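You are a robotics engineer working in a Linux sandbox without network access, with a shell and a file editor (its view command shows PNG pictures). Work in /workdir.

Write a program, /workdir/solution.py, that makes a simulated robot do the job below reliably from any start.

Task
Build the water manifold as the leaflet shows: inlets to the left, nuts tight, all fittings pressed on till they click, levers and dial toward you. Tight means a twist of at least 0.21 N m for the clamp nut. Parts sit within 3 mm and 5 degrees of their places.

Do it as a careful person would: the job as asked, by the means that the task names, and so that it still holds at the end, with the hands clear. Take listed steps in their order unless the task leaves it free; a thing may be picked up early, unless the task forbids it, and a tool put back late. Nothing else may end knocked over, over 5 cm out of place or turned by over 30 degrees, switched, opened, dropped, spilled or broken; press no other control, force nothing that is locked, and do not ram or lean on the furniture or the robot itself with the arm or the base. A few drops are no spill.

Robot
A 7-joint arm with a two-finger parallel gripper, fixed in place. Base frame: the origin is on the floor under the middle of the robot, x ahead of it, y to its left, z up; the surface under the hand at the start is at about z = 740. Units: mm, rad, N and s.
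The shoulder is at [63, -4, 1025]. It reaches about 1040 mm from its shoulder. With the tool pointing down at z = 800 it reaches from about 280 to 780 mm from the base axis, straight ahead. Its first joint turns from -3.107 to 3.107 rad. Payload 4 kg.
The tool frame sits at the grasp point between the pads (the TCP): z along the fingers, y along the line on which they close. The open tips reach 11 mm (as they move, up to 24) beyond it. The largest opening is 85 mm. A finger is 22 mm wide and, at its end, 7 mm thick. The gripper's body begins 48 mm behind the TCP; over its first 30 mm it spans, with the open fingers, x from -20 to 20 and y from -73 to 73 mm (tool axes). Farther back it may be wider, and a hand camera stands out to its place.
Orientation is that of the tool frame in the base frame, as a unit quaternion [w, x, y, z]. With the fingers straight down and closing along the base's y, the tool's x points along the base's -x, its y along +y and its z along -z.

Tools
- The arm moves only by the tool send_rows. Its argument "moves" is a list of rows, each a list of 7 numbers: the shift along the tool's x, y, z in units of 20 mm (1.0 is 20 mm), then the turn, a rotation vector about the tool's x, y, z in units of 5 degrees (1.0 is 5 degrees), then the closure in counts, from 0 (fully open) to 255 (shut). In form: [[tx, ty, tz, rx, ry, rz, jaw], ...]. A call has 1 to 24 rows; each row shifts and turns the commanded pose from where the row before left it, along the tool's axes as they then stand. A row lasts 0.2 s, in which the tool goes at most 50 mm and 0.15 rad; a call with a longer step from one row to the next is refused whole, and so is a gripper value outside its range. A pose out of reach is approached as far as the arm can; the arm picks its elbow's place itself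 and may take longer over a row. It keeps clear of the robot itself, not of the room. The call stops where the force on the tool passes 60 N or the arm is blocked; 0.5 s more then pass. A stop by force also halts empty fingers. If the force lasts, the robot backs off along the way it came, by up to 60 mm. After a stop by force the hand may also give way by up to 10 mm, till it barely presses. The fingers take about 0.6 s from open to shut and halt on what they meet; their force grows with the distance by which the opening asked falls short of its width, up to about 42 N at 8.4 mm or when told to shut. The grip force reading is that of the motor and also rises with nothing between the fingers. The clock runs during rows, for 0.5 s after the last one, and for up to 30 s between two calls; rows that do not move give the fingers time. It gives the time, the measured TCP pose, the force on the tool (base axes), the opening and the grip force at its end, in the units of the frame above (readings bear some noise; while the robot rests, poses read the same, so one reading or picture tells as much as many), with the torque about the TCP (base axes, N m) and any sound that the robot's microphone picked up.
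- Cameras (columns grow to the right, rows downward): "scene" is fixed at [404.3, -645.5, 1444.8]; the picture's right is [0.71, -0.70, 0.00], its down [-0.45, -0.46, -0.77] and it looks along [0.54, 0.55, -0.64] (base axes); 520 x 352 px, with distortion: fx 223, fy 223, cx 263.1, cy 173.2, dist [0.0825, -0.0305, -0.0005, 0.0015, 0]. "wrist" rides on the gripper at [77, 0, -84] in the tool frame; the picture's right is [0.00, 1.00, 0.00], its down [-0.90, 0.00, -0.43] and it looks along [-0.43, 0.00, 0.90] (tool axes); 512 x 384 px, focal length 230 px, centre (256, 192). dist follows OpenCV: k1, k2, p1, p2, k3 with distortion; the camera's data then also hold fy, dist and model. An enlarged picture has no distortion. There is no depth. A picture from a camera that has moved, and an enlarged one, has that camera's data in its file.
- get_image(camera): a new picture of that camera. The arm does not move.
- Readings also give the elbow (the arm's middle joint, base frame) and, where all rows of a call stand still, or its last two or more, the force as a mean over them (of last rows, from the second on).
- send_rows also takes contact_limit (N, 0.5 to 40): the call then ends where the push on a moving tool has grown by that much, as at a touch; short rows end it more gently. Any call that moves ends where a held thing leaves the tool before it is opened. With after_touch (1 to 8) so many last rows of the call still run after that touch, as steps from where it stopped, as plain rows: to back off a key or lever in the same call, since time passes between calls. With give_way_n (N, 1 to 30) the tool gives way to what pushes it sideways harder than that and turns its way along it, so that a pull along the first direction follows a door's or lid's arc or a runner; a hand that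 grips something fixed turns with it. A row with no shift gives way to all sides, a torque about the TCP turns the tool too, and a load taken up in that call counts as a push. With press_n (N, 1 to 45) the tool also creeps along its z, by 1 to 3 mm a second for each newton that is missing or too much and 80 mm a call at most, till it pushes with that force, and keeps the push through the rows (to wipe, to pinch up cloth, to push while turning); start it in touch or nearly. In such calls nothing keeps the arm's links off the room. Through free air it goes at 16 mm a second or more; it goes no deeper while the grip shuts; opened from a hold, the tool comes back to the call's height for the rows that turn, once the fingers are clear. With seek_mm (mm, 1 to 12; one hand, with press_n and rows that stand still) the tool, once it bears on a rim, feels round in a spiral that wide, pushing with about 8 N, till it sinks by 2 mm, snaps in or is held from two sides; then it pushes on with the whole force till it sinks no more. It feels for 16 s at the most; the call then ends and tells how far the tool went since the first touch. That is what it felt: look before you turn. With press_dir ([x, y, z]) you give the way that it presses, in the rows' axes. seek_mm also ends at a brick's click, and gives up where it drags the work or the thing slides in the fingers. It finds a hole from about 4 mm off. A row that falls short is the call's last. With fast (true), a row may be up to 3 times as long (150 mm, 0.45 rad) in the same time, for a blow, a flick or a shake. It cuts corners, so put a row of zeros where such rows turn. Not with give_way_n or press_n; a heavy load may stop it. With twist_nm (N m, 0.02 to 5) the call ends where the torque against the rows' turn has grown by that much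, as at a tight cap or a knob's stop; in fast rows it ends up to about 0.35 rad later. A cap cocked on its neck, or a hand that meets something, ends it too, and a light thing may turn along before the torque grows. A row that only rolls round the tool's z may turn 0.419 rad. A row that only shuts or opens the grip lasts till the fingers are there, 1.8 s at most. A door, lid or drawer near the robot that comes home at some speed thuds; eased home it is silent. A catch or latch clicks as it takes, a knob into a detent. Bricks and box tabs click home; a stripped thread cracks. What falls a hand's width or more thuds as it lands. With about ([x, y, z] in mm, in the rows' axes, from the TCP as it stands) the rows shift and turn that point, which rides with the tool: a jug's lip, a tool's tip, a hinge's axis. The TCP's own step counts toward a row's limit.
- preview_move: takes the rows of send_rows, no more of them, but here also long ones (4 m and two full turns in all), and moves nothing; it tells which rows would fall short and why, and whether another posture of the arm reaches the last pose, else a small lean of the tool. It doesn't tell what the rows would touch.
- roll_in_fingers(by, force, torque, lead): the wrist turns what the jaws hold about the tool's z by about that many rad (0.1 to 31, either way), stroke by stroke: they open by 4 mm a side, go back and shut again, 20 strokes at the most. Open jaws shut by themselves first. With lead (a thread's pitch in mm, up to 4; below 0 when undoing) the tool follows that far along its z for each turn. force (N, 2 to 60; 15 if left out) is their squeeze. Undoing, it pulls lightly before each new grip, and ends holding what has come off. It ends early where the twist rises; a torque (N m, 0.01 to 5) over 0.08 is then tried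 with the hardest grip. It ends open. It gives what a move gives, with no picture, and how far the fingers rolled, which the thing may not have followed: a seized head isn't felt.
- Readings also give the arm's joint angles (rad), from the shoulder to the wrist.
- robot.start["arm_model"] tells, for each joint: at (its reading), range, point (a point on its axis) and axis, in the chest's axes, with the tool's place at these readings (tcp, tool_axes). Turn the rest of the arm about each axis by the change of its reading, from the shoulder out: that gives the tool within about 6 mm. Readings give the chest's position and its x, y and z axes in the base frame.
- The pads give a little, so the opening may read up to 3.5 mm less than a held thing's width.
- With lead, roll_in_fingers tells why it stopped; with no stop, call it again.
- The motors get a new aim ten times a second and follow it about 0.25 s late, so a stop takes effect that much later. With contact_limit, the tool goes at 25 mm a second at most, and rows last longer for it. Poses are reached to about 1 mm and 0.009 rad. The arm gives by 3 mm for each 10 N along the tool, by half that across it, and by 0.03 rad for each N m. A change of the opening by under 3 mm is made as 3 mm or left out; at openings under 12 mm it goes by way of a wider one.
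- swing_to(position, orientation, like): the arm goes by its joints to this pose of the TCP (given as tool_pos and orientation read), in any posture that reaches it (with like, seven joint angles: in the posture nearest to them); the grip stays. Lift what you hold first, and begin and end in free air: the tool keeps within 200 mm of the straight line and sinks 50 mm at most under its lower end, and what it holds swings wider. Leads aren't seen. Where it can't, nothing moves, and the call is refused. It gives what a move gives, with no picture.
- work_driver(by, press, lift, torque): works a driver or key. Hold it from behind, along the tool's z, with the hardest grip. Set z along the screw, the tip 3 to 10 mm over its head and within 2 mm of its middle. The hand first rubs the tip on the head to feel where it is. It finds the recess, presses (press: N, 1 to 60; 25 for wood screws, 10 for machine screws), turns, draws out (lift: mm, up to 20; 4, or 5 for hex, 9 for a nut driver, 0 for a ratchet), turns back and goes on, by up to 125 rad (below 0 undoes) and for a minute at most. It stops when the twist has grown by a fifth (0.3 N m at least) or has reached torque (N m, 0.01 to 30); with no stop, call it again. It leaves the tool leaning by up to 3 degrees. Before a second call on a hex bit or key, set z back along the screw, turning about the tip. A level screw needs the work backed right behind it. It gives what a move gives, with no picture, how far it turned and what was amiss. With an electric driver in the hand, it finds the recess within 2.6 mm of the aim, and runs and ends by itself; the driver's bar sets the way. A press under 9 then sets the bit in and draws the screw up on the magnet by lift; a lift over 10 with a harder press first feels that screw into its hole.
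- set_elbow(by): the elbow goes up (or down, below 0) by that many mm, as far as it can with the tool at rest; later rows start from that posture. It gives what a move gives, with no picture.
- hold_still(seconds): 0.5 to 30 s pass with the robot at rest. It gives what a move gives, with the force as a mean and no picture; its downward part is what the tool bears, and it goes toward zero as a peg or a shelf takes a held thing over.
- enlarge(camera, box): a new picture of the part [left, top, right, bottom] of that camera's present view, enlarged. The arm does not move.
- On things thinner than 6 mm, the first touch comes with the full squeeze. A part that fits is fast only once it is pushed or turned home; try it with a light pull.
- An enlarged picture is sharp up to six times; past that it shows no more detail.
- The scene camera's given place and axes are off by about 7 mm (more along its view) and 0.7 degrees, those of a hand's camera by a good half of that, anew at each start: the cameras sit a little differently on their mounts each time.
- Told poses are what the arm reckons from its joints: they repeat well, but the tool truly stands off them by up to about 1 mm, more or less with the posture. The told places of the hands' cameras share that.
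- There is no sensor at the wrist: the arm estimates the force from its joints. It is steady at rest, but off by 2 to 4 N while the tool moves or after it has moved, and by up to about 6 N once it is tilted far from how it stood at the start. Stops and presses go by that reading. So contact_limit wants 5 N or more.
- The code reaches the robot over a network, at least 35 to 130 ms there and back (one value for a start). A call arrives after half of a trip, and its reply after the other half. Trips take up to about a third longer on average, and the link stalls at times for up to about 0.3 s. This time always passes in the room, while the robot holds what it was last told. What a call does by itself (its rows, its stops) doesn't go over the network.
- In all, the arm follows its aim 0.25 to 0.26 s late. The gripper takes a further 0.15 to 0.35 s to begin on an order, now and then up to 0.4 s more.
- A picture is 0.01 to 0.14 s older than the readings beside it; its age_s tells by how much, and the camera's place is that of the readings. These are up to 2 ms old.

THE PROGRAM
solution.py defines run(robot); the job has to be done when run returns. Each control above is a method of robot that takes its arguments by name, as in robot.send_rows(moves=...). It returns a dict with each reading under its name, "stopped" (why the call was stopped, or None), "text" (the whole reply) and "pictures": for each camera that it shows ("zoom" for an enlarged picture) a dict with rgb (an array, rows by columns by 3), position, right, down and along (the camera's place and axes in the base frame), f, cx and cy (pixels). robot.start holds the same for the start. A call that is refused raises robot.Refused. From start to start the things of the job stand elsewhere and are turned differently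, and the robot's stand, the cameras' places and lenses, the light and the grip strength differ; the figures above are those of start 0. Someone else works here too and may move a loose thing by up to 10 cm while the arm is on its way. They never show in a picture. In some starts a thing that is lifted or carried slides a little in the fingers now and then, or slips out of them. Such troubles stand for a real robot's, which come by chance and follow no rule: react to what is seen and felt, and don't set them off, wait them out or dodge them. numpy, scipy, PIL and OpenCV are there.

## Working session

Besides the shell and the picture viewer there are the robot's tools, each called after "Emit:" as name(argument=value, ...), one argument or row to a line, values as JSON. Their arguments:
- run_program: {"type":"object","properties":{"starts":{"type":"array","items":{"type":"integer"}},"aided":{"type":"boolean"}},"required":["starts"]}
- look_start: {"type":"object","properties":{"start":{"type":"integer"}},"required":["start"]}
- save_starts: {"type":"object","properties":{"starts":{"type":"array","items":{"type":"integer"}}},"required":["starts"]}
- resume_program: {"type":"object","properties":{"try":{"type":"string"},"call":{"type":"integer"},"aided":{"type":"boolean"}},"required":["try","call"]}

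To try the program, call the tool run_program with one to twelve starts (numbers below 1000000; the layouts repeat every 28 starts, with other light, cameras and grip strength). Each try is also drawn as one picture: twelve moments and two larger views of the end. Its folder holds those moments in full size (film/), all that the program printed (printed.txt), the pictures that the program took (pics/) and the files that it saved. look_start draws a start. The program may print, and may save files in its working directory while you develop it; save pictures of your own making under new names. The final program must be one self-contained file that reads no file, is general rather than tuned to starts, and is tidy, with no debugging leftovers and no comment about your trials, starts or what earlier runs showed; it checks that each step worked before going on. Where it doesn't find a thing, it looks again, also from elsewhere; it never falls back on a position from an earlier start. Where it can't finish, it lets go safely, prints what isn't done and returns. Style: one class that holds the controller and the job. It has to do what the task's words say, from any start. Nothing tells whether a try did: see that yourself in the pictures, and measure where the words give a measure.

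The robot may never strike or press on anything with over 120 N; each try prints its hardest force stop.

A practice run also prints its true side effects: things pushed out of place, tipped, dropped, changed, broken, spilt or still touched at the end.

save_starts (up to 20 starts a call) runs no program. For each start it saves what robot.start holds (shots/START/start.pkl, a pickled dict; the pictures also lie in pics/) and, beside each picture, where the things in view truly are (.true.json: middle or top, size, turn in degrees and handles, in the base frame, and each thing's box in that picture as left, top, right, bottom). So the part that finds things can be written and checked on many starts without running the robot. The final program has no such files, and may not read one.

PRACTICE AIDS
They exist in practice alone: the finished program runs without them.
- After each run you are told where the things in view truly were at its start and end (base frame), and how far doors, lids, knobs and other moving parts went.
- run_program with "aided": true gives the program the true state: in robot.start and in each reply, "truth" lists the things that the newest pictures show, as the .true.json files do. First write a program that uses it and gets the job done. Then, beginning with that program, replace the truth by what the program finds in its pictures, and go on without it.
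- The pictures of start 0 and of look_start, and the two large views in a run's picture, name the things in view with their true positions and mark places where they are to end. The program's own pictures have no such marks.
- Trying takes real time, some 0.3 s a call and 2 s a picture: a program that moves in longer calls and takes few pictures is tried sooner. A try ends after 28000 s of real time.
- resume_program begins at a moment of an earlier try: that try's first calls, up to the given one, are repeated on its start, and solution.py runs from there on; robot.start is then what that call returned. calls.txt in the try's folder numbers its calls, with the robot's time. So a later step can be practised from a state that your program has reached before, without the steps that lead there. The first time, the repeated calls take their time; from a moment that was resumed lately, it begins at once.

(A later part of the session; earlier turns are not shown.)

```bash
cd /workdir; cat dev/main.py | sed -n 1,420p
```

```text
# ---------------------------------------------------------------- the controller and the job

HOVER = 100.0           # how far back along its fingers the hand stands to look at a thing
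NUT_TORQUE = 0.35       # N m
THREAD_LEAD = 1.25
SURVEYS = (dict(azimuths=(15, -15, -45, 45, 75), radius=570), dict(azimuths=(-60, -30, 0, 25, 50, 75), radius=500))
SURVEY_HEIGHT = 1110.0
CLEAR_HEIGHT = 270.0    # over the table: from there the arm may swing by its joints
EASY, BEARABLE = 8.0, 14.0      # burdens of a pose of the hand

# How far a fit may change a pose: shift, turn, and roll about the thing's own axis.
RESTING = (5, 5, 0.01, 0.01, 0.01, 10, 0.01)
LYING = (5, 5, 0.3, 1, 1, 10, 10)
PROPPED = (5, 5, 3, 6, 6, 10, 5)
LEANING = (20, 20, 0.01, 0.01, 4, 6, 0.01)
SEATED = (2, 2, 0.01, 0.01, 0.01, 0.5, 0.01)
IN_HAND = (0.5, 0.3, 0.5, 0.3, 0.5, 0.5)
SLID = (0.5, 0.5, 4, 1, 8, 1)
BAR_IN_HAND = (0.1, 2, 0.5, 0.01, 0.1, 0.5)
BAR_SLID = (0.5, 2, 4, 0.01, 8, 0.5)
ON_SPIGOT = (0.3, 0.3, 4, 0.3, 0.3, 10, 0.01)
FAR_REACHES = (12, 8, 5, 3, 1.5)                   # how far edges are sought, round by round, from a rough pose
MOUNTED = (5, 5, 6, 0.6, 0.6, 0.6, 10, 10, 2)      # the camera on the hand, and the board on the table


class ManifoldBuilder:
    """Finds the parts with the wrist camera and builds the manifold step by step.

    InterruptedError means that a move or a check went wrong and the step is to be tried again;
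    RuntimeError means that the job cannot go on.
    """

    def __init__(self, robot):
        self.robot = robot
        self.arm = arm_of(robot.start)
        self.axis = self.arm.points[0, :2]
        self.mount = np.eye(4)          # the camera's true pose in its told pose
        self.tints, self.plain = [], None
        self.table = 740.0
        self.things = []
        self.top = self.room = None     # the sides of the known table top and of the room known to be free
        self.lost = []                  # things that went astray, each where it was last
        self.last = {}                  # by kind: the pose in which one went astray
        self.used = []                  # where things were set down in the present step
        self.blocked = []               # poses that the hand did not get to in the present step
        self.doubts = 0                 # how often no plan was found in the present step
        self.entries = 0                # how often a part was brought to its seat in the present step
        self.held = self.hold = self.grasp = None
        self.jaw = 0.0
        self.clicked = False
        self.read(robot.start)

    # ------------------------------------------------------------ moving

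    def read(self, reply):
        self.pose = pose_of(reply["tool_pos"], reply["orientation"])
        self.force, self.joints = np.array(reply["force"]), np.array(reply["joint angles"])
        self.opening, self.still = reply["opening"], False
        self.clicked |= any(line.startswith("heard") and ("snap" in line or "click" in line)
                            for line in reply["text"].splitlines())

    def call(self, control, **arguments):
        reply = getattr(self.robot, control)(**arguments)
        if "tool_pos" in reply:
            self.read(reply)
        DEV.call(self, control, arguments, reply)  #D
        if self.held is not None and self.opening < self.hold.least - 1.5:
            dropped, self.held = self.held, None
            LOG("DROP", dropped.kind.name, self.pose[:3, 3])  #D
            self.place(dropped, self.pose @ self.grasp)
            self.lose(dropped)
            raise InterruptedError
        return reply

    def rows_to(self, poses, stride):
        rows, last = [], self.pose
        for pose in poses:
            offset, rotation, axes = pose[:3, 3] - last[:3, 3], untwist(inverse(last) @ pose)[3:], last[:3, :3]
            count = int(max(np.linalg.norm(offset) / stride, np.linalg.norm(rotation) / 8)) + 1
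            for _ in range(count):
                rows.append([*(offset @ axes / count / 20), *(rotation / count / 5), self.jaw])
                axes = axes @ turn(rotation, 1 / count)[:3, :3]
            last = pose
        return rows + [[0] * 6 + [self.jaw]]

    def send(self, rows, **options):
        """Tells whether all rows ran."""
        rows = np.array(rows, float).tolist()
        return all(self.call("send_rows", moves=rows[first:first + 24], **options)["stopped"] is None
                   for first in range(0, len(rows), 24))

    def off(self, pose):
        """How far the hand is from a pose, a degree counting as a millimetre."""
        return np.linalg.norm(untwist(inverse(self.pose) @ pose))

    def move(self, *poses, stride=35, within=np.inf):
        """Goes straight through the poses, and corrects till it is near enough to the last."""
        for attempt in range(4):
            if not self.send(self.rows_to(poses[-1:] if attempt else poses, stride)):
                raise InterruptedError
            if self.off(poses[-1]) < within:
                break

    def touch(self, pose, limit=7, stride=3):
        """Creeps to a pose, or till it meets something."""
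        self.send(self.rows_to([pose], stride), contact_limit=limit)

    def nudge(self, offset):
        self.send(self.rows_to([shift(*offset) @ self.pose], 40))

    def relax(self, rest, keep=0.0):
        """Rises till the hand hardly presses."""
        for _ in range(4):
            excess = self.force[2] - rest[2] - keep
            if excess < 3:
                break
            self.nudge((0, 0, excess / 3))

    def set_jaw(self, opening):
        jaw = float(np.clip(3 * (85 - opening), 0, 255))
        if jaw != self.jaw:
            self.jaw = jaw
            self.send([[0] * 6 + [jaw]])

    def raised(self, pose, height, radius=np.inf):
        """A reachable pose at least so high over the table and at most so far out."""
        out = np.r_[pose[:2, 3] - self.axis, 0]
        lifted = shift(0, 0, max(0, self.table + height - pose[2, 3])) @ pose
        inward = max(0, np.linalg.norm(out) - radius)
        for extra in sorted(range(-160, 300, 20), key=abs):
            moved = shift(*(-(inward + extra) * unit(out))) @ lifted
            if joints_for(self.arm, moved) is not None:
                return moved
        return None

    def hover(self, hand):
        """Where the hand stands back to look at what it is to take; a little aside where the reach is short."""
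        back, out = hand @ shift(0, 0, -HOVER), unit(np.r_[hand[:2, 3] - self.axis, 0])
        poses = (shift(*(aside * out)) @ back for aside in (0, -15, -30, 15, 30))
        return next((pose for pose in poses if joints_for(self.arm, pose) is not None), back)

    def swing(self, first, last):
        """Poses from one to another. The tool turns as the joints would turn it, and goes straight where it can."""
        begin, end, offset = joints_for(self.arm, first), joints_for(self.arm, last), last[:3, 3] - first[:3, 3]
        parts = np.linspace(0, 1, int(max(np.abs(end - begin).max() / 0.1, np.linalg.norm(offset) / 30)) + 2)
        joints = begin + np.outer(parts, end - begin)
        curved = [forward(self.arm, posture)[0] for posture in joints]
        straight = [shift(*(first[:3, 3] + part * offset - pose[:3, 3])) @ pose for part, pose in zip(parts, curved)]
        postures = [joints_for(self.arm, pose) for pose in straight]
        if any(posture is None for posture in postures) or np.abs(postures - joints).max() > 0.6:
            return curved
        return straight

    def room_at(self, pose):
        """How clear of the table and the things on it the hand and what it holds are at a pose."""
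        width = int(self.opening) + 1
        bodies = [(hand_form(width, width), pose)] + ([(self.held.kind.form, pose @ self.grasp)] if self.held else [])
        lowest = min(apply(at, form.corners)[:, 2].min() for form, at in bodies)
        return min((lowest - self.table) / 2.5, *(self.gap(form, at, [self.held]) for form, at in bodies))

    def path(self, goal):
        """The lowest way up, across and down to a pose that keeps clear of everything, or None."""
        tight = min(3, self.room_at(self.pose) - 2, self.room_at(goal) - 2)
        for least, radius, height in product((15, 5), (np.inf, 480), (0, 65, 90, 115, 150, 200, 260, 370)):
            first, last = self.raised(self.pose, height, radius), self.raised(goal, height, radius)
            if first is not None and last is not None and min(self.room_at(first), self.room_at(last)) >= least:
                up, across, down = between(self.pose, first), self.swing(first, last), between(last, goal)
                if (all(self.room_at(pose) >= least for pose in across)
                        and all(self.room_at(pose) >= tight for pose in up + down)):
                    return up + across + [last] + down
        LOG("NOPATH", tight, goal[:3, 3])  #D
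        return None

    def contorted(self):
        """Tells whether the wrist has flipped over or the elbow has sunk to one side."""
        return self.joints[5] < -0.25 or abs(self.joints[2]) > 1.6

    def follow(self, way):
        """Goes along a way bit by bit. Tells whether it got to the end before the arm was contorted."""
        for first in range(0, len(way), 12):
            if self.contorted():
                return False
            self.move(*way[first:first + 12], stride=48)
        return True

    def travel(self, goal):
        """Goes to a pose with the elbow up."""
        posture = joints_for(self.arm, self.pose)
        way = self.path(goal) if posture is None or np.abs(self.joints - posture).max() < 1.3 else None
        if way is None or not self.follow(way):
            LOG("AWRY", self.joints)  #D
            self.rise(np.clip(heading(self.pose[:3, 3]), -15, 45))
            way = self.path(goal)
            if way is not None and not self.follow(way):
                way = None
        if way is not None and (abs(self.joints[2]) > 0.7 or self.off(goal) > 6):
            self.call("set_elbow", by=150)
            self.move(goal)
        if self.off(goal) > 6:
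            self.blocked.append(goal)
            raise InterruptedError

    def swing_through(self, postures):
        """Swings to the last of some postures, by way of those in between where the swing is refused."""
        pose = forward(self.arm, postures[-1])[0]
        orientation = np.roll(Rotation.from_matrix(pose[:3, :3]).as_quat(), 1)
        try:
            self.call("swing_to", position=pose[:3, 3].tolist(), orientation=orientation.tolist(),
                      like=postures[-1].tolist())
        except self.robot.Refused:
            LOG("REFUSED", len(postures))  #D
            if len(postures) == 1:
                raise
            for half in np.array_split(postures, 2):
                self.swing_through(half)

    def rise(self, azimuth):
        """Goes up to the height of the survey and takes on the posture that the plans count on."""
        above = self.raised(self.pose, CLEAR_HEIGHT, SURVEYS[0]["radius"])
        if above is None:
            above = shift(0, 0, max(0, self.table + CLEAR_HEIGHT - self.pose[2, 3])) @ self.pose
        if self.off(above) > 10:
            self.move(above)
        goal = joints_for(self.arm, turn(Z, azimuth) @ hand_at((SURVEYS[0]["radius"], 0, SURVEY_HEIGHT + 10), 0, 25))
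        swings = int(np.abs(goal - self.joints)[:6].max()) + 1
        parts = np.linspace(0, 1, 8 * swings + 1)[1:]
        direct = self.joints + np.outer(parts, goal - self.joints)
        ways = (direct - lift * np.outer(np.sin(np.pi * parts), np.eye(7)[1]) for lift in (0, 0.3, 0.6))
        way = max(ways, key=lambda way: min(self.room_at(forward(self.arm, joints)[0]) for joints in way))
        *firsts, last = np.split(way, swings)
        for postures in firsts:
            with suppress(self.robot.Refused):
                self.swing_through(postures)
        self.swing_through(last)

    # ------------------------------------------------------------ looking

    def photograph(self, box=None):
        """A picture from the wrist, or an enlarged part of the last one, with the fingers masked off."""
        if box is None:
            picture = self.call("get_image", camera="wrist")["pictures"]["wrist"]
            pixels = picture["rgb"][::4, ::4].reshape(-1, 3).astype(float)
            light = pixels.mean(1)
            lit = light > 0.45 * np.percentile(light, 80)
            if self.pose[2, 3] > SURVEY_HEIGHT - 20:
                self.tints.append(np.median(pixels[lit] / light[lit, None], 0))
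            grey = np.median(self.tints, 0) * np.median(light[lit])
        else:
            left, top, right, bottom = box = [int(side) for side in box]
            picture = self.call("enlarge", camera="wrist", box=box)["pictures"]["zoom"]
            grey = self.plain.grey * picture["rgb"].mean() / self.plain.rgb[top:bottom, left:right].mean()
        rgb, told = picture["rgb"], shift(*picture["position"])
        axes = np.array([picture["right"], picture["down"], picture["along"]]).T
        told[:3, :3] = Rotation.from_matrix(axes).as_matrix()
        view = Record(rgb=rgb, grey=grey, tones=tones_of(rgb, grey), f=picture["f"], size=np.array(rgb.shape[1::-1]),
                      centre=np.array([picture["cx"], picture["cy"]]) - 0.5, told=told, pose=told @ self.mount)
        clear, width = np.ones(rgb.shape[:2], np.uint8), int(self.opening)
        for _, corners in hand_form(width, width).solids[4:]:
            marks = project(view, apply(inverse(view.pose) @ self.pose, np.maximum(corners, (-99, -99, -92))))
            cv2.fillConvexPoly(clear, cv2.convexHull(np.clip(marks, -3e3, 3e3).astype(np.int32)), 0)
        border = 5 if self.held else int(view.f / 25) | 1
        view.clear = cv2.erode(clear, np.ones((border, border)), borderValue=0)
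        if box is None:
            self.plain, self.still = view, True
        return view

    def look_at(self, kind, *poses):
        """A picture and, of a small thing, an enlarged one that shows it at the given poses."""
        plain = self.photograph()
        if kind.form.radius > 150:
            return [plain]
        marks = np.vstack([project(plain, apply(inverse(plain.pose) @ pose, kind.form.corners)) for pose in poses])
        scale = np.clip(np.max((np.ptp(marks, axis=0) + 36) / plain.size), 0.25, 0.9)
        size = np.round(scale * plain.size / (4, 3)).min() * np.array((4, 3))
        corner = np.clip(np.round((marks.min(0) + marks.max(0) - size) / 2), 0, plain.size - size)
        return [plain, self.photograph([*corner, *(corner + size)])]

    def overview(self):
        plain = self.photograph()
        width, height = plain.size
        boxes = [(width / 4, top, 3 * width / 4, top + height / 2) for top in (0, 0.44 * height)]
        return [plain] + [self.photograph(box) for box in boxes]

    def survey(self, azimuths, radius):
        self.set_jaw(85)
        views = []
        for azimuth in azimuths:
            self.travel(turn(Z, azimuth) @ hand_at((radius, 0, SURVEY_HEIGHT), 0, 25))
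            views += self.overview()
        return views

    def hiders(self, view, form, pose, skip):
        """The things that may stand between a camera and a shape, with their poses in the camera."""
        eye, middle, found = view.pose[:3, 3], apply(pose, form.middle), []
        lowest = apply(pose, form.corners)[:, 2].min()
        for other in self.things:
            at = self.pose @ self.grasp if other is self.held else other.pose
            corners = apply(at, other.kind.form.corners)
            aside = np.linalg.norm(np.cross(apply(at, other.kind.form.middle) - eye, unit(middle - eye)))
            if other is not skip and aside < form.radius + other.kind.form.radius and corners[:, 2].max() > lowest:
                found.append((other.kind.form, inverse(view.pose) @ at))
        return found

    def fit(self, kind, pose, views, spread=None, reaches=(5, 3, 1.5, 1), skip=None, frame=None):
        """Moves a pose, along the axes of a frame, till the shape lies on the pictures. Also gives how well it does."""
        spread = spread or (RESTING if upright(pose) or kind.long else LYING)
        frame = shift(*apply(pose, kind.form.middle * Z)) if frame is None else frame
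        inner = inverse(frame) @ pose

        def moved(values):
            return frame @ twist(values[:6]) @ inner @ turn(Z, values[6])

        sights = [(kind.form, view, lambda values, back=inverse(view.pose): back @ moved(values),
                   self.hiders(view, kind.form, pose, skip)) for view in views]
        values, found = align(sights, np.zeros(7), spread, reaches)
        DEV.fit(self, kind, moved(values), views, values, found)  #D
        return moved(values), found

    @staticmethod
    def share_shown(view, kind, pose):
        return shown(view, apply(inverse(view.pose) @ pose, kind.cloud[::5])).mean()

    def ranked(self, views, kind, pose):
        """Pictures in the order of how well they show a thing."""
        def worth(view):
            return self.share_shown(view, kind, pose) ** 4 * view.f / np.linalg.norm(view.pose[:3, 3] - pose[:3, 3])

        return sorted(views, key=worth, reverse=True)

    def locate(self, kind, pose, views, skip=None):
        """Fits a thing, from a rough pose, in those pictures of a survey that show it best."""
        views = self.ranked(views, kind, pose)
        if kind.name == "leaflet":
            return self.fit(kind, pose, views[:4], LEANING, (14, 10, 6, 3, 2), skip, pose)
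        return self.fit(kind, pose, views[:1], None, FAR_REACHES if kind.form.radius > 150 else (5, 3, 1.5, 1), skip)

    def sides(self, views, kind, pose):
        """Pictures of a thing from up to three different places."""
        best = {}
        for view in self.ranked(views, kind, pose):
            if self.share_shown(view, kind, pose) > 0.4:
                best.setdefault(tuple(view.pose[:3, 3].round()), view)
        return list(best.values())[:3]

    def locate_propped(self, kind, pose, views):
        """Fits a thing that may rest with one end on something else."""
        middle, tilt = apply(pose, kind.form.middle), np.degrees(9 / kind.form.radius)
        starts = [pose] + [shift(*(middle + 8 * Z)) @ turn(axis, tilt) @ shift(*-middle) @ pose
                           for axis in (X, -X, Y, -Y)]
        views, reaches = self.sides(views, kind, pose), FAR_REACHES if kind.long else (7, 4, 2, 1.5)
        return max((self.fit(kind, start, views, PROPPED, reaches) for start in starts), key=lambda fit: fit[1])

    def as_before(self, kind, pose):
        """A guess at a bar's pose with the inlet where it was: neither a fall nor a shove swaps the ends."""
        swapped = "bar" in kind.name and pose[:3, 1] @ self.last.get(kind.name, pose)[:3, 1] < 0
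        return pose @ turn(Z, 180) if swapped else pose

    def on_brackets(self, chart, kind, views, on_board):
        """Rated poses of a bar that may have fallen on the brackets. It takes pictures from two places or more."""
        guesses = [guess for floor, rest in product((SADDLE_FLOOR - 4, STRAP_SEAT - 2), kind.rests)
                   for guess in search(chart, kind, [rest], self.table + floor, on_board, 1)]
        if not guesses:
            return []
        score, likeliest = max(guesses, key=lambda guess: guess[0])
        views = self.sides(views, kind, likeliest)
        if len(views) < 2:
            return []

        def rated(start, reaches):
            pose, found = self.fit(kind, start, views, PROPPED, reaches)
            return score + found + 0.1 - 0.04 * max(0, abs(self.gap(BAR_BULK, pose)) - 3), pose

        fits = [rated(self.as_before(kind, guess) @ shift(0, along), FAR_REACHES)
                for (_, guess), along in product(guesses, (0, 15, -15, 30, -30))]
        for _ in range(2):
            axis = max(fits, key=lambda fit: fit[0])[1] @ shift(0, 0, 13)
            rolled = [axis @ turn(Y, roll) @ shift(0, 0, -13) for roll in range(0, 360, 45)]
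            fits += [rated(shift(0, 0, up) @ pose @ shift(0, along), (7, 4, 2, 1.5)) for pose in rolled
                     if pose[2, 2] > -0.6 for up, along in ((0, 0), (7, 0), (-7, 0), (0, 11), (0, -11))]
        return fits

    def place(self, thing, pose):
        thing.pose, thing.cloud = pose, apply(pose, thing.kind.cloud)
        thing.low, thing.high = thing.cloud.min(0), thing.cloud.max(0)
        thing.middle = apply(pose, thing.kind.form.middle)

    def thing_at(self, kind, pose):
        thing = Record(kind=kind, loose=bool(kind.pinches), seen=None)
        self.place(thing, pose)
        return thing

    def lose(self, thing):
        self.things = [other for other in self.things if other is not thing]
        self.lost.append(thing)
        self.last[thing.kind.name] = thing.pose

    def named(self, name):
        return [thing for thing in self.things if thing.kind.name == name]

    def missing(self):
        return [kind for kind in KINDS.values() if len(self.named(kind.name)) < kind.count]

    def candidates(self, chart, kind, views, upset):
        """Fitted poses that a missing thing may have, with their ratings."""
        out = np.linalg.norm(chart.points[..., :2] - self.axis, axis=2)
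        allowed, most = (out > 200) & (out < 980), kind.count - len(self.named(kind.name)) + 5
        bare = Record(**{**vars(chart), "free": chart.source >= 0}) if kind.long else chart
        floors = [(chart, self.table, allowed)]
        for board in self.named("board"):
            beyond = np.max(np.abs(apply(inverse(board.pose), chart.points)[..., :2]) - BOARD_HALF, axis=2)
            floors = [(chart, self.table, allowed & (beyond > 0)), (chart, self.table + BOARD_TOP, beyond < 0)]
            allowed = allowed & (out > np.linalg.norm(board.middle[:2] - self.axis))
            if upset and "bar" in kind.name:
                yield from self.on_brackets(bare, kind, views, beyond < 0)
            else:
                floors.append((bare, self.table + STRAP_SEAT - 1, beyond < 0))
        if kind.keys:
            guesses = search(chart, kind, kind.usual, *floors[0][1:], most)
```

```bash
cd /workdir; sed -n 420,860p dev/main.py
```

```text
            guesses = search(chart, kind, kind.usual, *floors[0][1:], most)
        else:
            guesses = search_leaflet(chart, self.table, allowed)
        if upset and kind.pinches:
            for (part, floor, cells), rest in list(product(floors, kind.rests))[len(kind.usual):]:
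                guesses += [(score - 0.08, pose) for score, pose in search(part, kind, [rest], floor, cells, 3)]
            guesses = [(score, self.as_before(kind, pose)) for score, pose in guesses if not self.taken(kind, pose)]
            last = [(0.5, thing.pose) for thing in self.lost if thing.kind is kind]
            for score, guess in sorted(guesses, key=lambda guess: -guess[0])[:2] + last[-1:]:
                pose, found = self.locate_propped(kind, guess, views)
                if self.gap(kind.form, pose) < 4:
                    yield score + found - 0.15, pose
        for score, guess in guesses:
            pose, found = self.locate(kind, guess, views)
            yield score + found, pose

    def taken(self, kind, pose):
        """Tells whether a known thing is where the middle of another would be."""
        middle = apply(pose, [kind.form.middle])
        return any(distance(other.kind.form, apply(inverse(other.pose), middle))[0] < 4 for other in self.things)

    def credible(self, thing, views):
        """Tells whether a thing that went astray was seen nearly whole, and in nothing else's place."""
        overlap = min(7, 0.3 * np.ptp(thing.kind.form.corners, axis=0).min())
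        return (max(self.share_shown(view, thing.kind, thing.pose) for view in views) > 0.8
                and self.gap(thing.kind.form, thing.pose) > -overlap)

    def find(self, views, middle=(420, 0), half=(580, 900), upset=True, kinds=None):
        """Looks for the missing things in pictures of the table; for upset ones, also on the board.

        Gives the near misses: what might be such a thing, with its rating."""
        chart, hunches = chart_of(views, (*middle[:2], self.table + BOARD_TOP), half), []
        for thing in self.things:
            cover(chart, thing.kind.form.solids[upset and thing.kind.name == "board":], thing.pose)
        for kind in [kind for kind in self.missing() if kinds is None or kind.name in kinds]:
            rated = sorted(self.candidates(chart, kind, views, upset), key=lambda item: -item[0])
            LOG("find", kind.name, [(r, int(np.degrees(np.arccos(np.clip(p[2, 2], -1, 1))))) for r, p in rated[:kind.count + 2]])  #D
            for rating, pose in rated:
                thing = self.thing_at(kind, pose)
                thing.seen = views[0]
                if (len(self.named(kind.name)) < kind.count and rating > kind.needs and not self.taken(kind, pose)
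                        and (not upset or self.credible(thing, views))):
                    self.things.append(thing)
                    cover(chart, kind.form.solids, pose)
                elif rating > kind.needs - 0.4:
                    hunches.append((rating, thing))
        DEV.chart(self, chart)  #D
        return hunches

    def follow_up(self, hunches):
        """Takes a close look at the likeliest near misses of the things that are still missing."""
        for kind in self.missing():
            places = []
            for _, hunch in sorted(hunches, key=lambda item: -item[0]):
                if (hunch.kind is not kind or len(self.named(kind.name)) == kind.count or len(places) > 3
                        or self.taken(kind, hunch.pose)
                        or any(np.linalg.norm(hunch.middle - place) < 50 for place in places)):
                    continue
                pose, reach = self.viewpoint(hunch), 60 + 1.5 * kind.form.radius
                LOG("hunch", kind.name, hunch.middle, _, pose is not None)  #D
                if pose is not None:
                    places.append(hunch.middle)
                    self.travel(pose)
                    self.find(self.look_at(kind, hunch.pose), hunch.middle, (reach, reach), kinds=[kind.name])

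    def viewpoint(self, thing):
        """A free pose of the hand from which the camera sees a thing from close by, or None."""
        ahead, near = heading(thing.middle[:2] - self.axis), 110 + thing.kind.form.radius
        for back, lean, aside in product((near, near + 80), (0, 15, 30, 45), (0, 90, -90)):
            pose = hand_at(thing.middle, ahead, lean) @ turn(Z, aside) @ shift(0, 0, -back)
            if (joints_for(self.arm, pose) is not None and self.room_at(pose) >= 15
                    and self.outset(apply(pose, hand_form(85, 85).corners)) < 60):
                return pose
        return None

    def calibrate(self, views):
        """Feels the board's height, and learns from several views of it how the camera sits on the hand."""
        board = self.named("board")[0]
        if board.pose[:2, 0] @ (board.pose[:2, 3] - self.axis) < 0:
            self.place(board, board.pose @ turn(Z, 180))
        centre, ahead = board.pose[:3, 3], heading(board.pose[:2, 3] - self.axis)
        views = [view for view in views if self.share_shown(view, board.kind, board.pose) > 0.6]
        for yaw, height in ((90, 200), (90, 95), (0, 130), (-90, 200), (-90, 95)):
            self.travel(hand_at(centre + height * Z, ahead + yaw))
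            views.append(self.photograph())
        self.set_jaw(0)
        low = hand_at(centre + (BOARD_TOP + fingertip(0)) * Z, ahead - 90)
        self.move(shift(0, 0, 25) @ low)
        self.touch(shift(0, 0, -25) @ low, limit=6, stride=2)
        felt = self.pose[2, 3] - low[2, 3]
        self.move(shift(0, 0, HOVER) @ low)
        self.table += felt
        for thing in self.things:
            self.place(thing, shift(0, 0, felt) @ thing.pose)

        def board_at(values):
            return board.pose @ twist([values[6], values[7], 0, 0, 0, values[8]])

        def in_camera(view, values):
            return inverse(view.told @ twist(values[:6])) @ board_at(values)

        form = board.kind.form
        sights = [(form, view, partial(in_camera, view), self.hiders(view, form, board.pose, board)) for view in views]
        along = (inverse(board.pose) @ views[0].told)[:2, :2]
        starts = [np.r_[aside, 0, 0, 0, 0, along @ aside, 0] for aside in product((0, 6, -6, 12, -12), repeat=2)]
        values, _ = max((align(sights, start, MOUNTED, (11, 7, 4, 2, 1.5)) for start in starts), key=lambda fit: fit[1])
        values, found = align(sights, values, MOUNTED, (4, 2.5, 1.5, 1.5, 1, 1))
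        LOG("calibrate", felt, values, found, len(views))  #D
        if found < 0.45:
            raise InterruptedError
        self.mount = twist(values[:6])
        self.place(board, board_at(values))

    def take_stock(self):
        """Surveys the table and finds the board, the leaflet and all parts."""
        self.things = []
        self.rise(SURVEYS[0]["azimuths"][0])
        for plan in SURVEYS:
            views = self.survey(**plan)
            self.find(views, upset=False, kinds=("board", "red bar", "blue bar", "leaflet"))
            if self.named("board") and self.named("leaflet"):
                break
        else:
            raise RuntimeError("the board or the leaflet is not to be seen")
        self.calibrate(views)
        for view in views:
            view.pose = view.told @ self.mount
        for thing in self.things[1:]:
            self.place(thing, self.locate(thing.kind, thing.pose, views, thing)[0])
        hunches = self.find(views, upset=False)
        if self.missing():
            hunches += self.find(self.survey(**SURVEYS[1]), upset=False)
            self.bound()
            self.follow_up(hunches)
        self.bound()
        return True

    def bound(self):
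        """The table reaches at least as far as the things on it, and no wall stands between them and the robot."""
        corners = np.vstack([apply(thing.pose, thing.kind.form.corners) for thing in self.things])
        self.top = ConvexHull(corners[corners[:, 2] < self.table + 30, :2]).equations
        self.room = ConvexHull(np.vstack([corners[:, :2], self.axis + (0, 150), self.axis - (0, 150)])).equations

    def inset(self, points):
        """How far points lie inside the known table top."""
        return -np.max(points[..., :2] @ self.top[:, :2].T + self.top[:, 2], axis=-1)

    def outset(self, points):
        """How far the outermost of some points lies outside the room that is known to be free."""
        return np.max(points[:, :2] @ self.room[:, :2].T + self.room[:, 2])

    def loose(self, kind):
        return [thing for thing in self.named(kind.name) if thing.loose]

    def seek(self, kind):
        """Looks again for what has gone astray: where it was last, then all over the table, then from close by."""
        hunches = []
        while self.lost and self.missing():
            stray, views = self.lost[0], []
            where, sought = stray.middle, stray.kind
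            self.set_jaw(85)
            out = np.clip(np.linalg.norm(where[:2]) - 20, 420, 640)
            for nearer, aside, lower in ((0, 0, 0), (140, 60, 40), (-20, -70, 70)):
                if len(self.named(sought.name)) < sought.count:
                    spot = (max(out - nearer, 330), aside, SURVEY_HEIGHT - lower)
                    self.travel(turn(Z, np.clip(heading(where), -60, 75)) @ hand_at(spot, 0, 25))
                    views += self.overview()
                    if lower or not sought.long:
                        self.recheck(views, where)
                        hunches += self.find(views, where, (320, 320))
            self.lost.pop(0)
        self.lost = []
        for plan in SURVEYS:
            if not self.loose(kind):
                hunches += self.find(self.survey(**plan))
        if not self.loose(kind):
            self.follow_up(hunches)
        if not self.loose(kind):
            raise RuntimeError(f"no {kind.name} is to be found")

    @staticmethod
    def confirmed(thing, found):
        """Tells whether enough of a thing's outline was found."""
        return found > (0.72 if not thing.kind.long else 0.45 if upright(thing.pose) else 0.32)

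    def in_sight(self, view, thing):
        """Tells whether a picture should show a thing, with most of it clear of the others."""
        form, seen_at = thing.kind.form, inverse(view.pose) @ thing.pose
        if self.share_shown(view, thing.kind, thing.pose) <= 0.9:
            return False
        clear = outline(form, seen_at, view, self.hiders(view, form, thing.pose, thing))
        return len(clear.points) > 0.5 * len(outline(form, seen_at, view).points)

    def recheck(self, views, where, skip=None):
        """Counts the loose things round a point as astray if pictures show that they are gone."""
        for thing in [thing for thing in self.things if thing.loose and thing is not skip]:
            view = self.ranked(views, thing.kind, thing.pose)[0]
            if np.linalg.norm(thing.middle - where) < 200 and self.in_sight(view, thing):
                found = self.fit(thing.kind, thing.pose, [view], reaches=(4, 2), skip=thing)[1]
                if not self.confirmed(thing, found + 0.3):
                    LOG("LOST", thing.kind.name, thing.middle, found + 0.3, False)  #D
                    self.lose(thing)

    def watch(self, target):
        """Checks on a thing and its neighbours before the hand goes down to it."""
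        views, where = self.look_at(target.kind, target.pose), target.middle
        pose, found = self.fit(target.kind, target.pose, views[-1:], skip=target)
        target.seen = views[0]
        if self.confirmed(target, found):
            self.place(target, pose)
        else:
            LOG("LOST", target.kind.name, target.middle, found, True)  #D
            self.lose(target)
        self.recheck(views[:1], where, target)
        if self.lost:
            self.find(views, where, (220, 220), kinds=[name for name in KINDS if "bar" not in name])

    def measure_grasp(self, views):
        """Finds how the thing sits between the fingers, also where it has slid."""
        kind, pose = self.held.kind, self.pose @ self.grasp
        frame = hand_at(apply(pose, self.hold.centre), heading(self.pose[:3, 1]) + 90)
        roll = 5 if "valve" in kind.name else 0.01
        firm, slid = (BAR_IN_HAND, BAR_SLID) if "bar" in kind.name else (IN_HAND, SLID)
        best, found = self.fit(kind, pose, views, (*firm, roll), (4, 3, 1.5, 1), self.held, frame)
        for drop, tilt in product((0, 5, 10), (0, 12, -12)):
            start = shift(0, 0, -drop) @ frame @ turn(Y, tilt) @ inverse(frame) @ pose
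            other, share = self.fit(kind, start, views, (*slid, roll), (6, 4, 2, 1), self.held, frame)
            if share > found + 0.04:
                best, found = other, share
            if found > 0.75:
                break
        LOG("grasp", kind.name, untwist(inverse(frame) @ best @ inverse(pose) @ frame), found)  #D
        self.grasp = inverse(self.pose) @ best
        return found

    # ------------------------------------------------------------ planning

    def gap(self, form, pose, skip=(), most=22.0):
        """The distance from a shape to the nearest thing."""
        corners, back = apply(pose, form.corners), inverse(pose)
        low, high, least = corners.min(0) - 2 * most, corners.max(0) + 2 * most, most
        for thing in self.things:
            if any(thing is other for other in skip) or np.any(thing.low > high) or np.any(thing.high < low):
                continue
            points = apply(back, thing.cloud)
            beyond = np.maximum(form.corners.min(0) - points, points - form.corners.max(0)).max(1)
            points = points[beyond < least + thing.kind.berth]
            if len(points):
                least = min(least, distance(form, points).min() - thing.kind.berth)
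        return least

    def burden(self, hand, width, opening, thing):
        """What speaks against having the hand at a pose round a thing: infinite where it cannot be there."""
        form = hand_form(width, opening)
        corners = apply(hand, form.corners)
        body = corners[form.corners[:, 2] < -40, 2].min() - self.table
        outside = self.outset(corners) - np.clip(self.outset(thing.cloud), 0, 100)
        if body < 9 or corners[:, 2].min() < self.table - 1 or outside > 120:
            return np.inf
        postures = [joints_for(self.arm, hand)]
        if postures[0] is None:
            return np.inf
        hover = self.hover(hand)
        postures += [joints_for(self.arm, pose) for pose in (hover, hand @ shift(0, 0, -45), shift(0, 0, 25) @ hand)]
        if any(posture is None for posture in postures):
            return np.inf
        gap = min(self.gap(form, hand, [thing], 15), self.gap(form, hover, [thing], 25) - 10)
        if gap < 0.5:
            return np.inf
        strain = np.maximum(np.abs(postures[0][[4, 6]]) - (1.2, 1.8), 0).sum() + max(0.4 - postures[0][5], 0) * 4
        failures = sum(np.abs(hand - other)[:3].sum(0) @ (30, 30, 30, 0.15) < 25 for other in self.blocked)
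        tightness = 15 / gap + 20 / (body - 8) + max(outside - 50, 0) / 20
        return tightness + 0.3 / min(map(slack, postures)) + 2 * strain + 5 * failures

    def bearable(self):
        """The greatest burden to take on; more where no plan was found before."""
        return BEARABLE * (1 + self.doubts / 2)

    def holds(self, thing, pose, rest=None, most=None):
        """The holds by which a thing can be put in or, given a way to rest, be set down like that; best first."""
        cloud, queue = apply(pose, thing.kind.cloud), []
        lowest = cloud[:, 2].min() + 2.5 if cloud[:, 2].min() > self.table + 5 else self.table + 1.5
        for index, hold in enumerate(holds_of(thing.kind.pinches, pose, lowest, rest is None)):
            after = hold.hand if rest is None else rest @ inverse(pose) @ hold.hand
            leans = np.degrees(np.arccos(np.clip([-hold.hand[2, 2], -after[2, 2]], -1, 1)))
            if leans[1] < (67 if after[2, 0] > 0 else 56) and abs(after[2, 1]) < 0.5:
                turning = np.degrees(np.arccos(np.clip(hold.hand[:3, 1] @ self.pose[:3, 1], -1, 1)))
                hold.cost += leans.max() / 15 + 10 * abs(after[2, 1]) + min(turning, 30) / 100
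                queue.append((hold.cost, index, False, hold))
        heapq.heapify(queue)
        while queue:
            _, index, rated, hold = heapq.heappop(queue)
            if rated:
                yield hold
            elif distance(hand_form(hold.width + 3, hold.opening), apply(inverse(hold.hand), cloud)).min() > 0.2:
                burden = self.burden(hold.hand, hold.width, hold.opening, thing)
                if burden < (most or self.bearable()):
                    hold.cost += burden - 1
                    heapq.heappush(queue, (hold.cost, index, True, hold))

    def within_reach(self, thing, pose):
        return next(self.holds(thing, pose, pose, EASY), None) is not None

    def direct(self, thing, pose, step, most=None):
        """A plan to put a thing in straight from a pose, or None."""
        base, best = self.named(step.base)[0], None
        ahead = heading(base.pose[:2, 3] - self.axis)
        for hold in islice(self.holds(thing, pose, None, most), 24 if thing.kind.period == 360 else 3):
            if best and hold.cost + 1.5 > best.cost:
                break
            for yaw in range(0, 360, max(thing.kind.period, 30)):
                seat = step.seat @ turn(Z, yaw)
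                hand = base.pose @ seat @ inverse(pose) @ hold.hand
                burden = self.burden(hand, hold.width, round(hold.width + 8), thing)
                cost = hold.cost + burden + abs(wrap(heading(hand[:3, 0]) - ahead)) / 200
                if burden < self.bearable() and (best is None or cost < best.cost):
                    best = Record(thing=thing, hold=hold, seat=seat, spot=None, cost=cost)
        return best

    def spots(self, thing, near, shun=None):
        """Free places on the table within easy reach, best first."""
        grid = np.stack(np.meshgrid(np.arange(-100, 800, 20), np.arange(-700, 800, 20)), -1).reshape(-1, 2)
        out = np.linalg.norm(grid - self.axis, axis=1)
        inside = self.inset(grid)
        others = np.vstack([other.cloud[::4, :2] for other in self.things if other is not thing])
        free = cKDTree(others).query(grid)[0]
        cost = (np.linalg.norm(grid - near[:2], axis=1) / 200 + np.abs(out - 520) / 100
                + np.maximum(110 - free, 0) / 20 + np.maximum(90 - inside, 0) / 30)
        cost[(out < 330) | (out > 680) | (inside < 25) | (free < 38)] = np.inf
        for used in self.used[:-1]:
            cost += np.linalg.norm(grid - used[:2], axis=1) < 50
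        if shun is not None:
            cost[np.linalg.norm(grid - shun.middle[:2], axis=1) < 170 + shun.kind.form.radius] = np.inf
        while cost.min() < np.inf:
            spot = grid[np.argmin(cost)]
            cost[np.linalg.norm(grid - spot, axis=1) < 45] = np.inf
            yield spot

    def setting(self, spot, grasp, hold):
        """The hand's pose that sets a thing on a spot, or just over it where the fingertips are in the way."""
        hand = spot @ inverse(grasp)
        dip = self.table + 0.7 - apply(hand, hand_form(hold.width, hold.opening).corners)[:, 2].min()
        return shift(0, 0, np.clip(dip, 0, 6)) @ hand

    def set_downs(self, thing, grasp, hold, rest, spots):
        """Poses on the table to which the hand can bring a thing, resting in a given way."""
        middle, form = apply(rest, thing.kind.form.middle) * (1, 1, 0), thing.kind.form
        for spot in spots:
            poses = [shift(*spot, self.table) @ turn(Z, yaw) @ shift(*-middle) @ rest for yaw in range(0, 360, 30)]
            costs = [self.burden(self.setting(pose, grasp, hold), hold.width, hold.opening, thing) for pose in poses]
            for cost, pose in sorted(zip(costs, poses), key=lambda option: option[0]):
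                if (cost < EASY and self.inset(apply(pose, form.corners)).min() > 0
                        and self.gap(form, pose, [thing]) > 20):
                    yield pose

    def staged(self, thing, pose, rest, useful=lambda pose: True, shun=None, ahead=False):
        """A plan to set a thing down in a useful pose, or None. A look ahead asks for more room and tries less."""
        spots = list(islice(self.spots(thing, apply(pose, thing.kind.form.middle), shun), 3 if ahead else 14))
        for hold in islice(self.holds(thing, pose, rest, EASY if ahead else None), 2 if ahead else 4):
            spot = next(filter(useful, self.set_downs(thing, inverse(hold.hand) @ pose, hold, rest, spots)), None)
            if spot is not None:
                return Record(thing=thing, hold=hold, seat=None, spot=spot)
        return None

    def ready(self, thing, step, pose):
        """Tells whether a thing can easily be put in from a pose, be it after standing it up."""
        if upright(pose):
            return self.direct(thing, pose, step, EASY)
        return (self.righting(thing, pose)
                or self.staged(thing, pose, UPRIGHT, partial(self.ready, thing, step), ahead=True))

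    @staticmethod
    def rests_of(kind, pose):
        """The ways in which a thing can rest, the nearest to a pose first."""
        return sorted(kind.rests, key=lambda rest: -rest[2, :3] @ pose[2, :3])

    def raking(self, thing, useful):
        """A plan to draw a thing with the fingertips to a useful pose, or None."""
        outward, form = heading(thing.middle[:2] - self.axis), thing.kind.form
        along = heading(thing.pose[:3, np.argmax(np.ptp(form.corners, axis=0))])
        yaws = along + np.array((90, -90)) if thing.kind.long else outward + np.arange(0, 360, 30)
        opening = 40 if thing.kind.long else 14
        touching = min(4, self.gap(form, thing.pose, [thing]) - 0.5)
        for yaw, pull in product(sorted(yaws, key=lambda yaw: abs(wrap(yaw - outward))), (40, 70, 20, 100, 130, 160)):
            back = turn(Z, yaw)[:3, 0]
            way = [shift(*(-part * back)) for part in np.linspace(0, pull + 10, 8)]
            end = shift(*(-pull * back)) @ thing.pose
            if (self.inset(apply(end, form.middle)) < 40 and abs(wrap(yaw - outward)) > 30
                    or any(self.gap(form, step @ thing.pose, [thing]) < touching for step in way[1:])
                    or not useful(end)):
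                continue
            for lean in (15, 0, 25, 35, 45):
                slant = back + np.tan(np.radians(lean)) * Z
                foot = np.r_[thing.middle[:2], thing.low[2] + 2.5]
                edge = foot + back * (np.max((thing.cloud - foot) @ slant) + 6)
                hand = hand_at(edge, yaw, lean) @ shift(11, 0, -fingertip(opening))
                if all(self.burden(step @ hand, opening, opening, thing) < self.bearable() for step in way):
                    return Record(thing=thing, hold=Record(hand=hand, width=opening, opening=opening), seat=None,
                                  spot=None, end=end, way=np.outer(np.linspace(0, pull + 6, pull // 30 + 2), -back))
        return None

    def towing(self, thing):
        """A plan to pinch a thing near one end, which may turn it, and draw it toward the robot, or None."""
        form, outward, holds = thing.kind.form, heading(thing.middle[:2] - self.axis), []
        touching = min(6, self.gap(form, thing.pose, [thing]) - 0.5)
        for grip, skew in product(thing.kind.ends, (0, 15, -15, 30, -30, 45, -45)):
            centre = apply(thing.pose, grip.centre)
            turned = shift(*centre) @ turn(Z, skew) @ shift(*-centre) @ thing.pose
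            for hold in holds_of([grip], turned, self.table + 1.5):
                hold.width, hold.opening = hold.width - 4, hold.opening + round(0.7 * abs(skew))
                burden = self.burden(hold.hand, hold.width, hold.opening, thing)
                if burden < self.bearable() and self.gap(form, turned, [thing]) >= touching:
                    holds.append((burden + hold.cost + abs(skew) / 10, hold, turned))
        holds.sort(key=lambda item: item[0])
        for pull, aside, (_, hold, turned) in product((120, 70, 35), (0, 20, -20, 40, -40, 60, -60), holds[:6]):
            way = np.outer(np.linspace(0, pull, pull // 20 + 1), -turn(Z, outward + aside)[:3, 0])
            steps = [shift(*offset) for offset in way]
            if (self.inset(apply(steps[-1] @ turned, form.middle)) > min(40, self.inset(thing.middle))
                    and all(self.gap(form, step @ turned, [thing]) >= touching for step in steps)
                    and all(self.burden(step @ hold.hand, hold.width, hold.opening, thing) < self.bearable()
                            for step in steps)):
                return Record(thing=thing, hold=hold, seat=None, spot=None, end=steps[-1] @ turned, way=way)
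        return None

    def righting(self, thing, pose):
        """A plan to roll a bar up from its side, by the tip of a spigot that turns in a light pinch, or None."""
        if "bar" not in thing.kind.name or abs(pose[2, 0]) < 0.95:
            return None
        form, top = thing.kind.form, pose[:3, 2]
        edge, axis = apply(pose, (-16 * np.sign(pose[2, 0]), 0, 0)), unit(np.cross(top, Z))
        touching = min(3, self.gap(form, pose, [thing]) - 0.5)
        for pull in (0, 12, -12, 24, -24, 36, 48):
            poses = [shift(*(edge + pull * top)) @ turn(axis, angle) @ shift(*-edge) @ pose
                     for angle in range(0, 91, 15)]
            if any(self.gap(form, rolled, [thing]) < touching for rolled in poses):
                continue
            for lean, index, yaw in product((0, 15, -15), (2, 3), heading(top) + np.array((180, 0))):
                pivot = spigot_at(index)[:3, 3] - 3 * Z
                hand = hand_at(apply(pose, pivot + 7.5 * Z), yaw, lean) @ shift(0, 0, 6 - fingertip(14))
                way = np.array([apply(rolled, pivot) - apply(pose, pivot) + Z for rolled in poses[:-1]])
                if all(self.burden(shift(*offset) @ hand, 14, 28, thing) < self.bearable() for offset in (0 * Z, *way)):
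```

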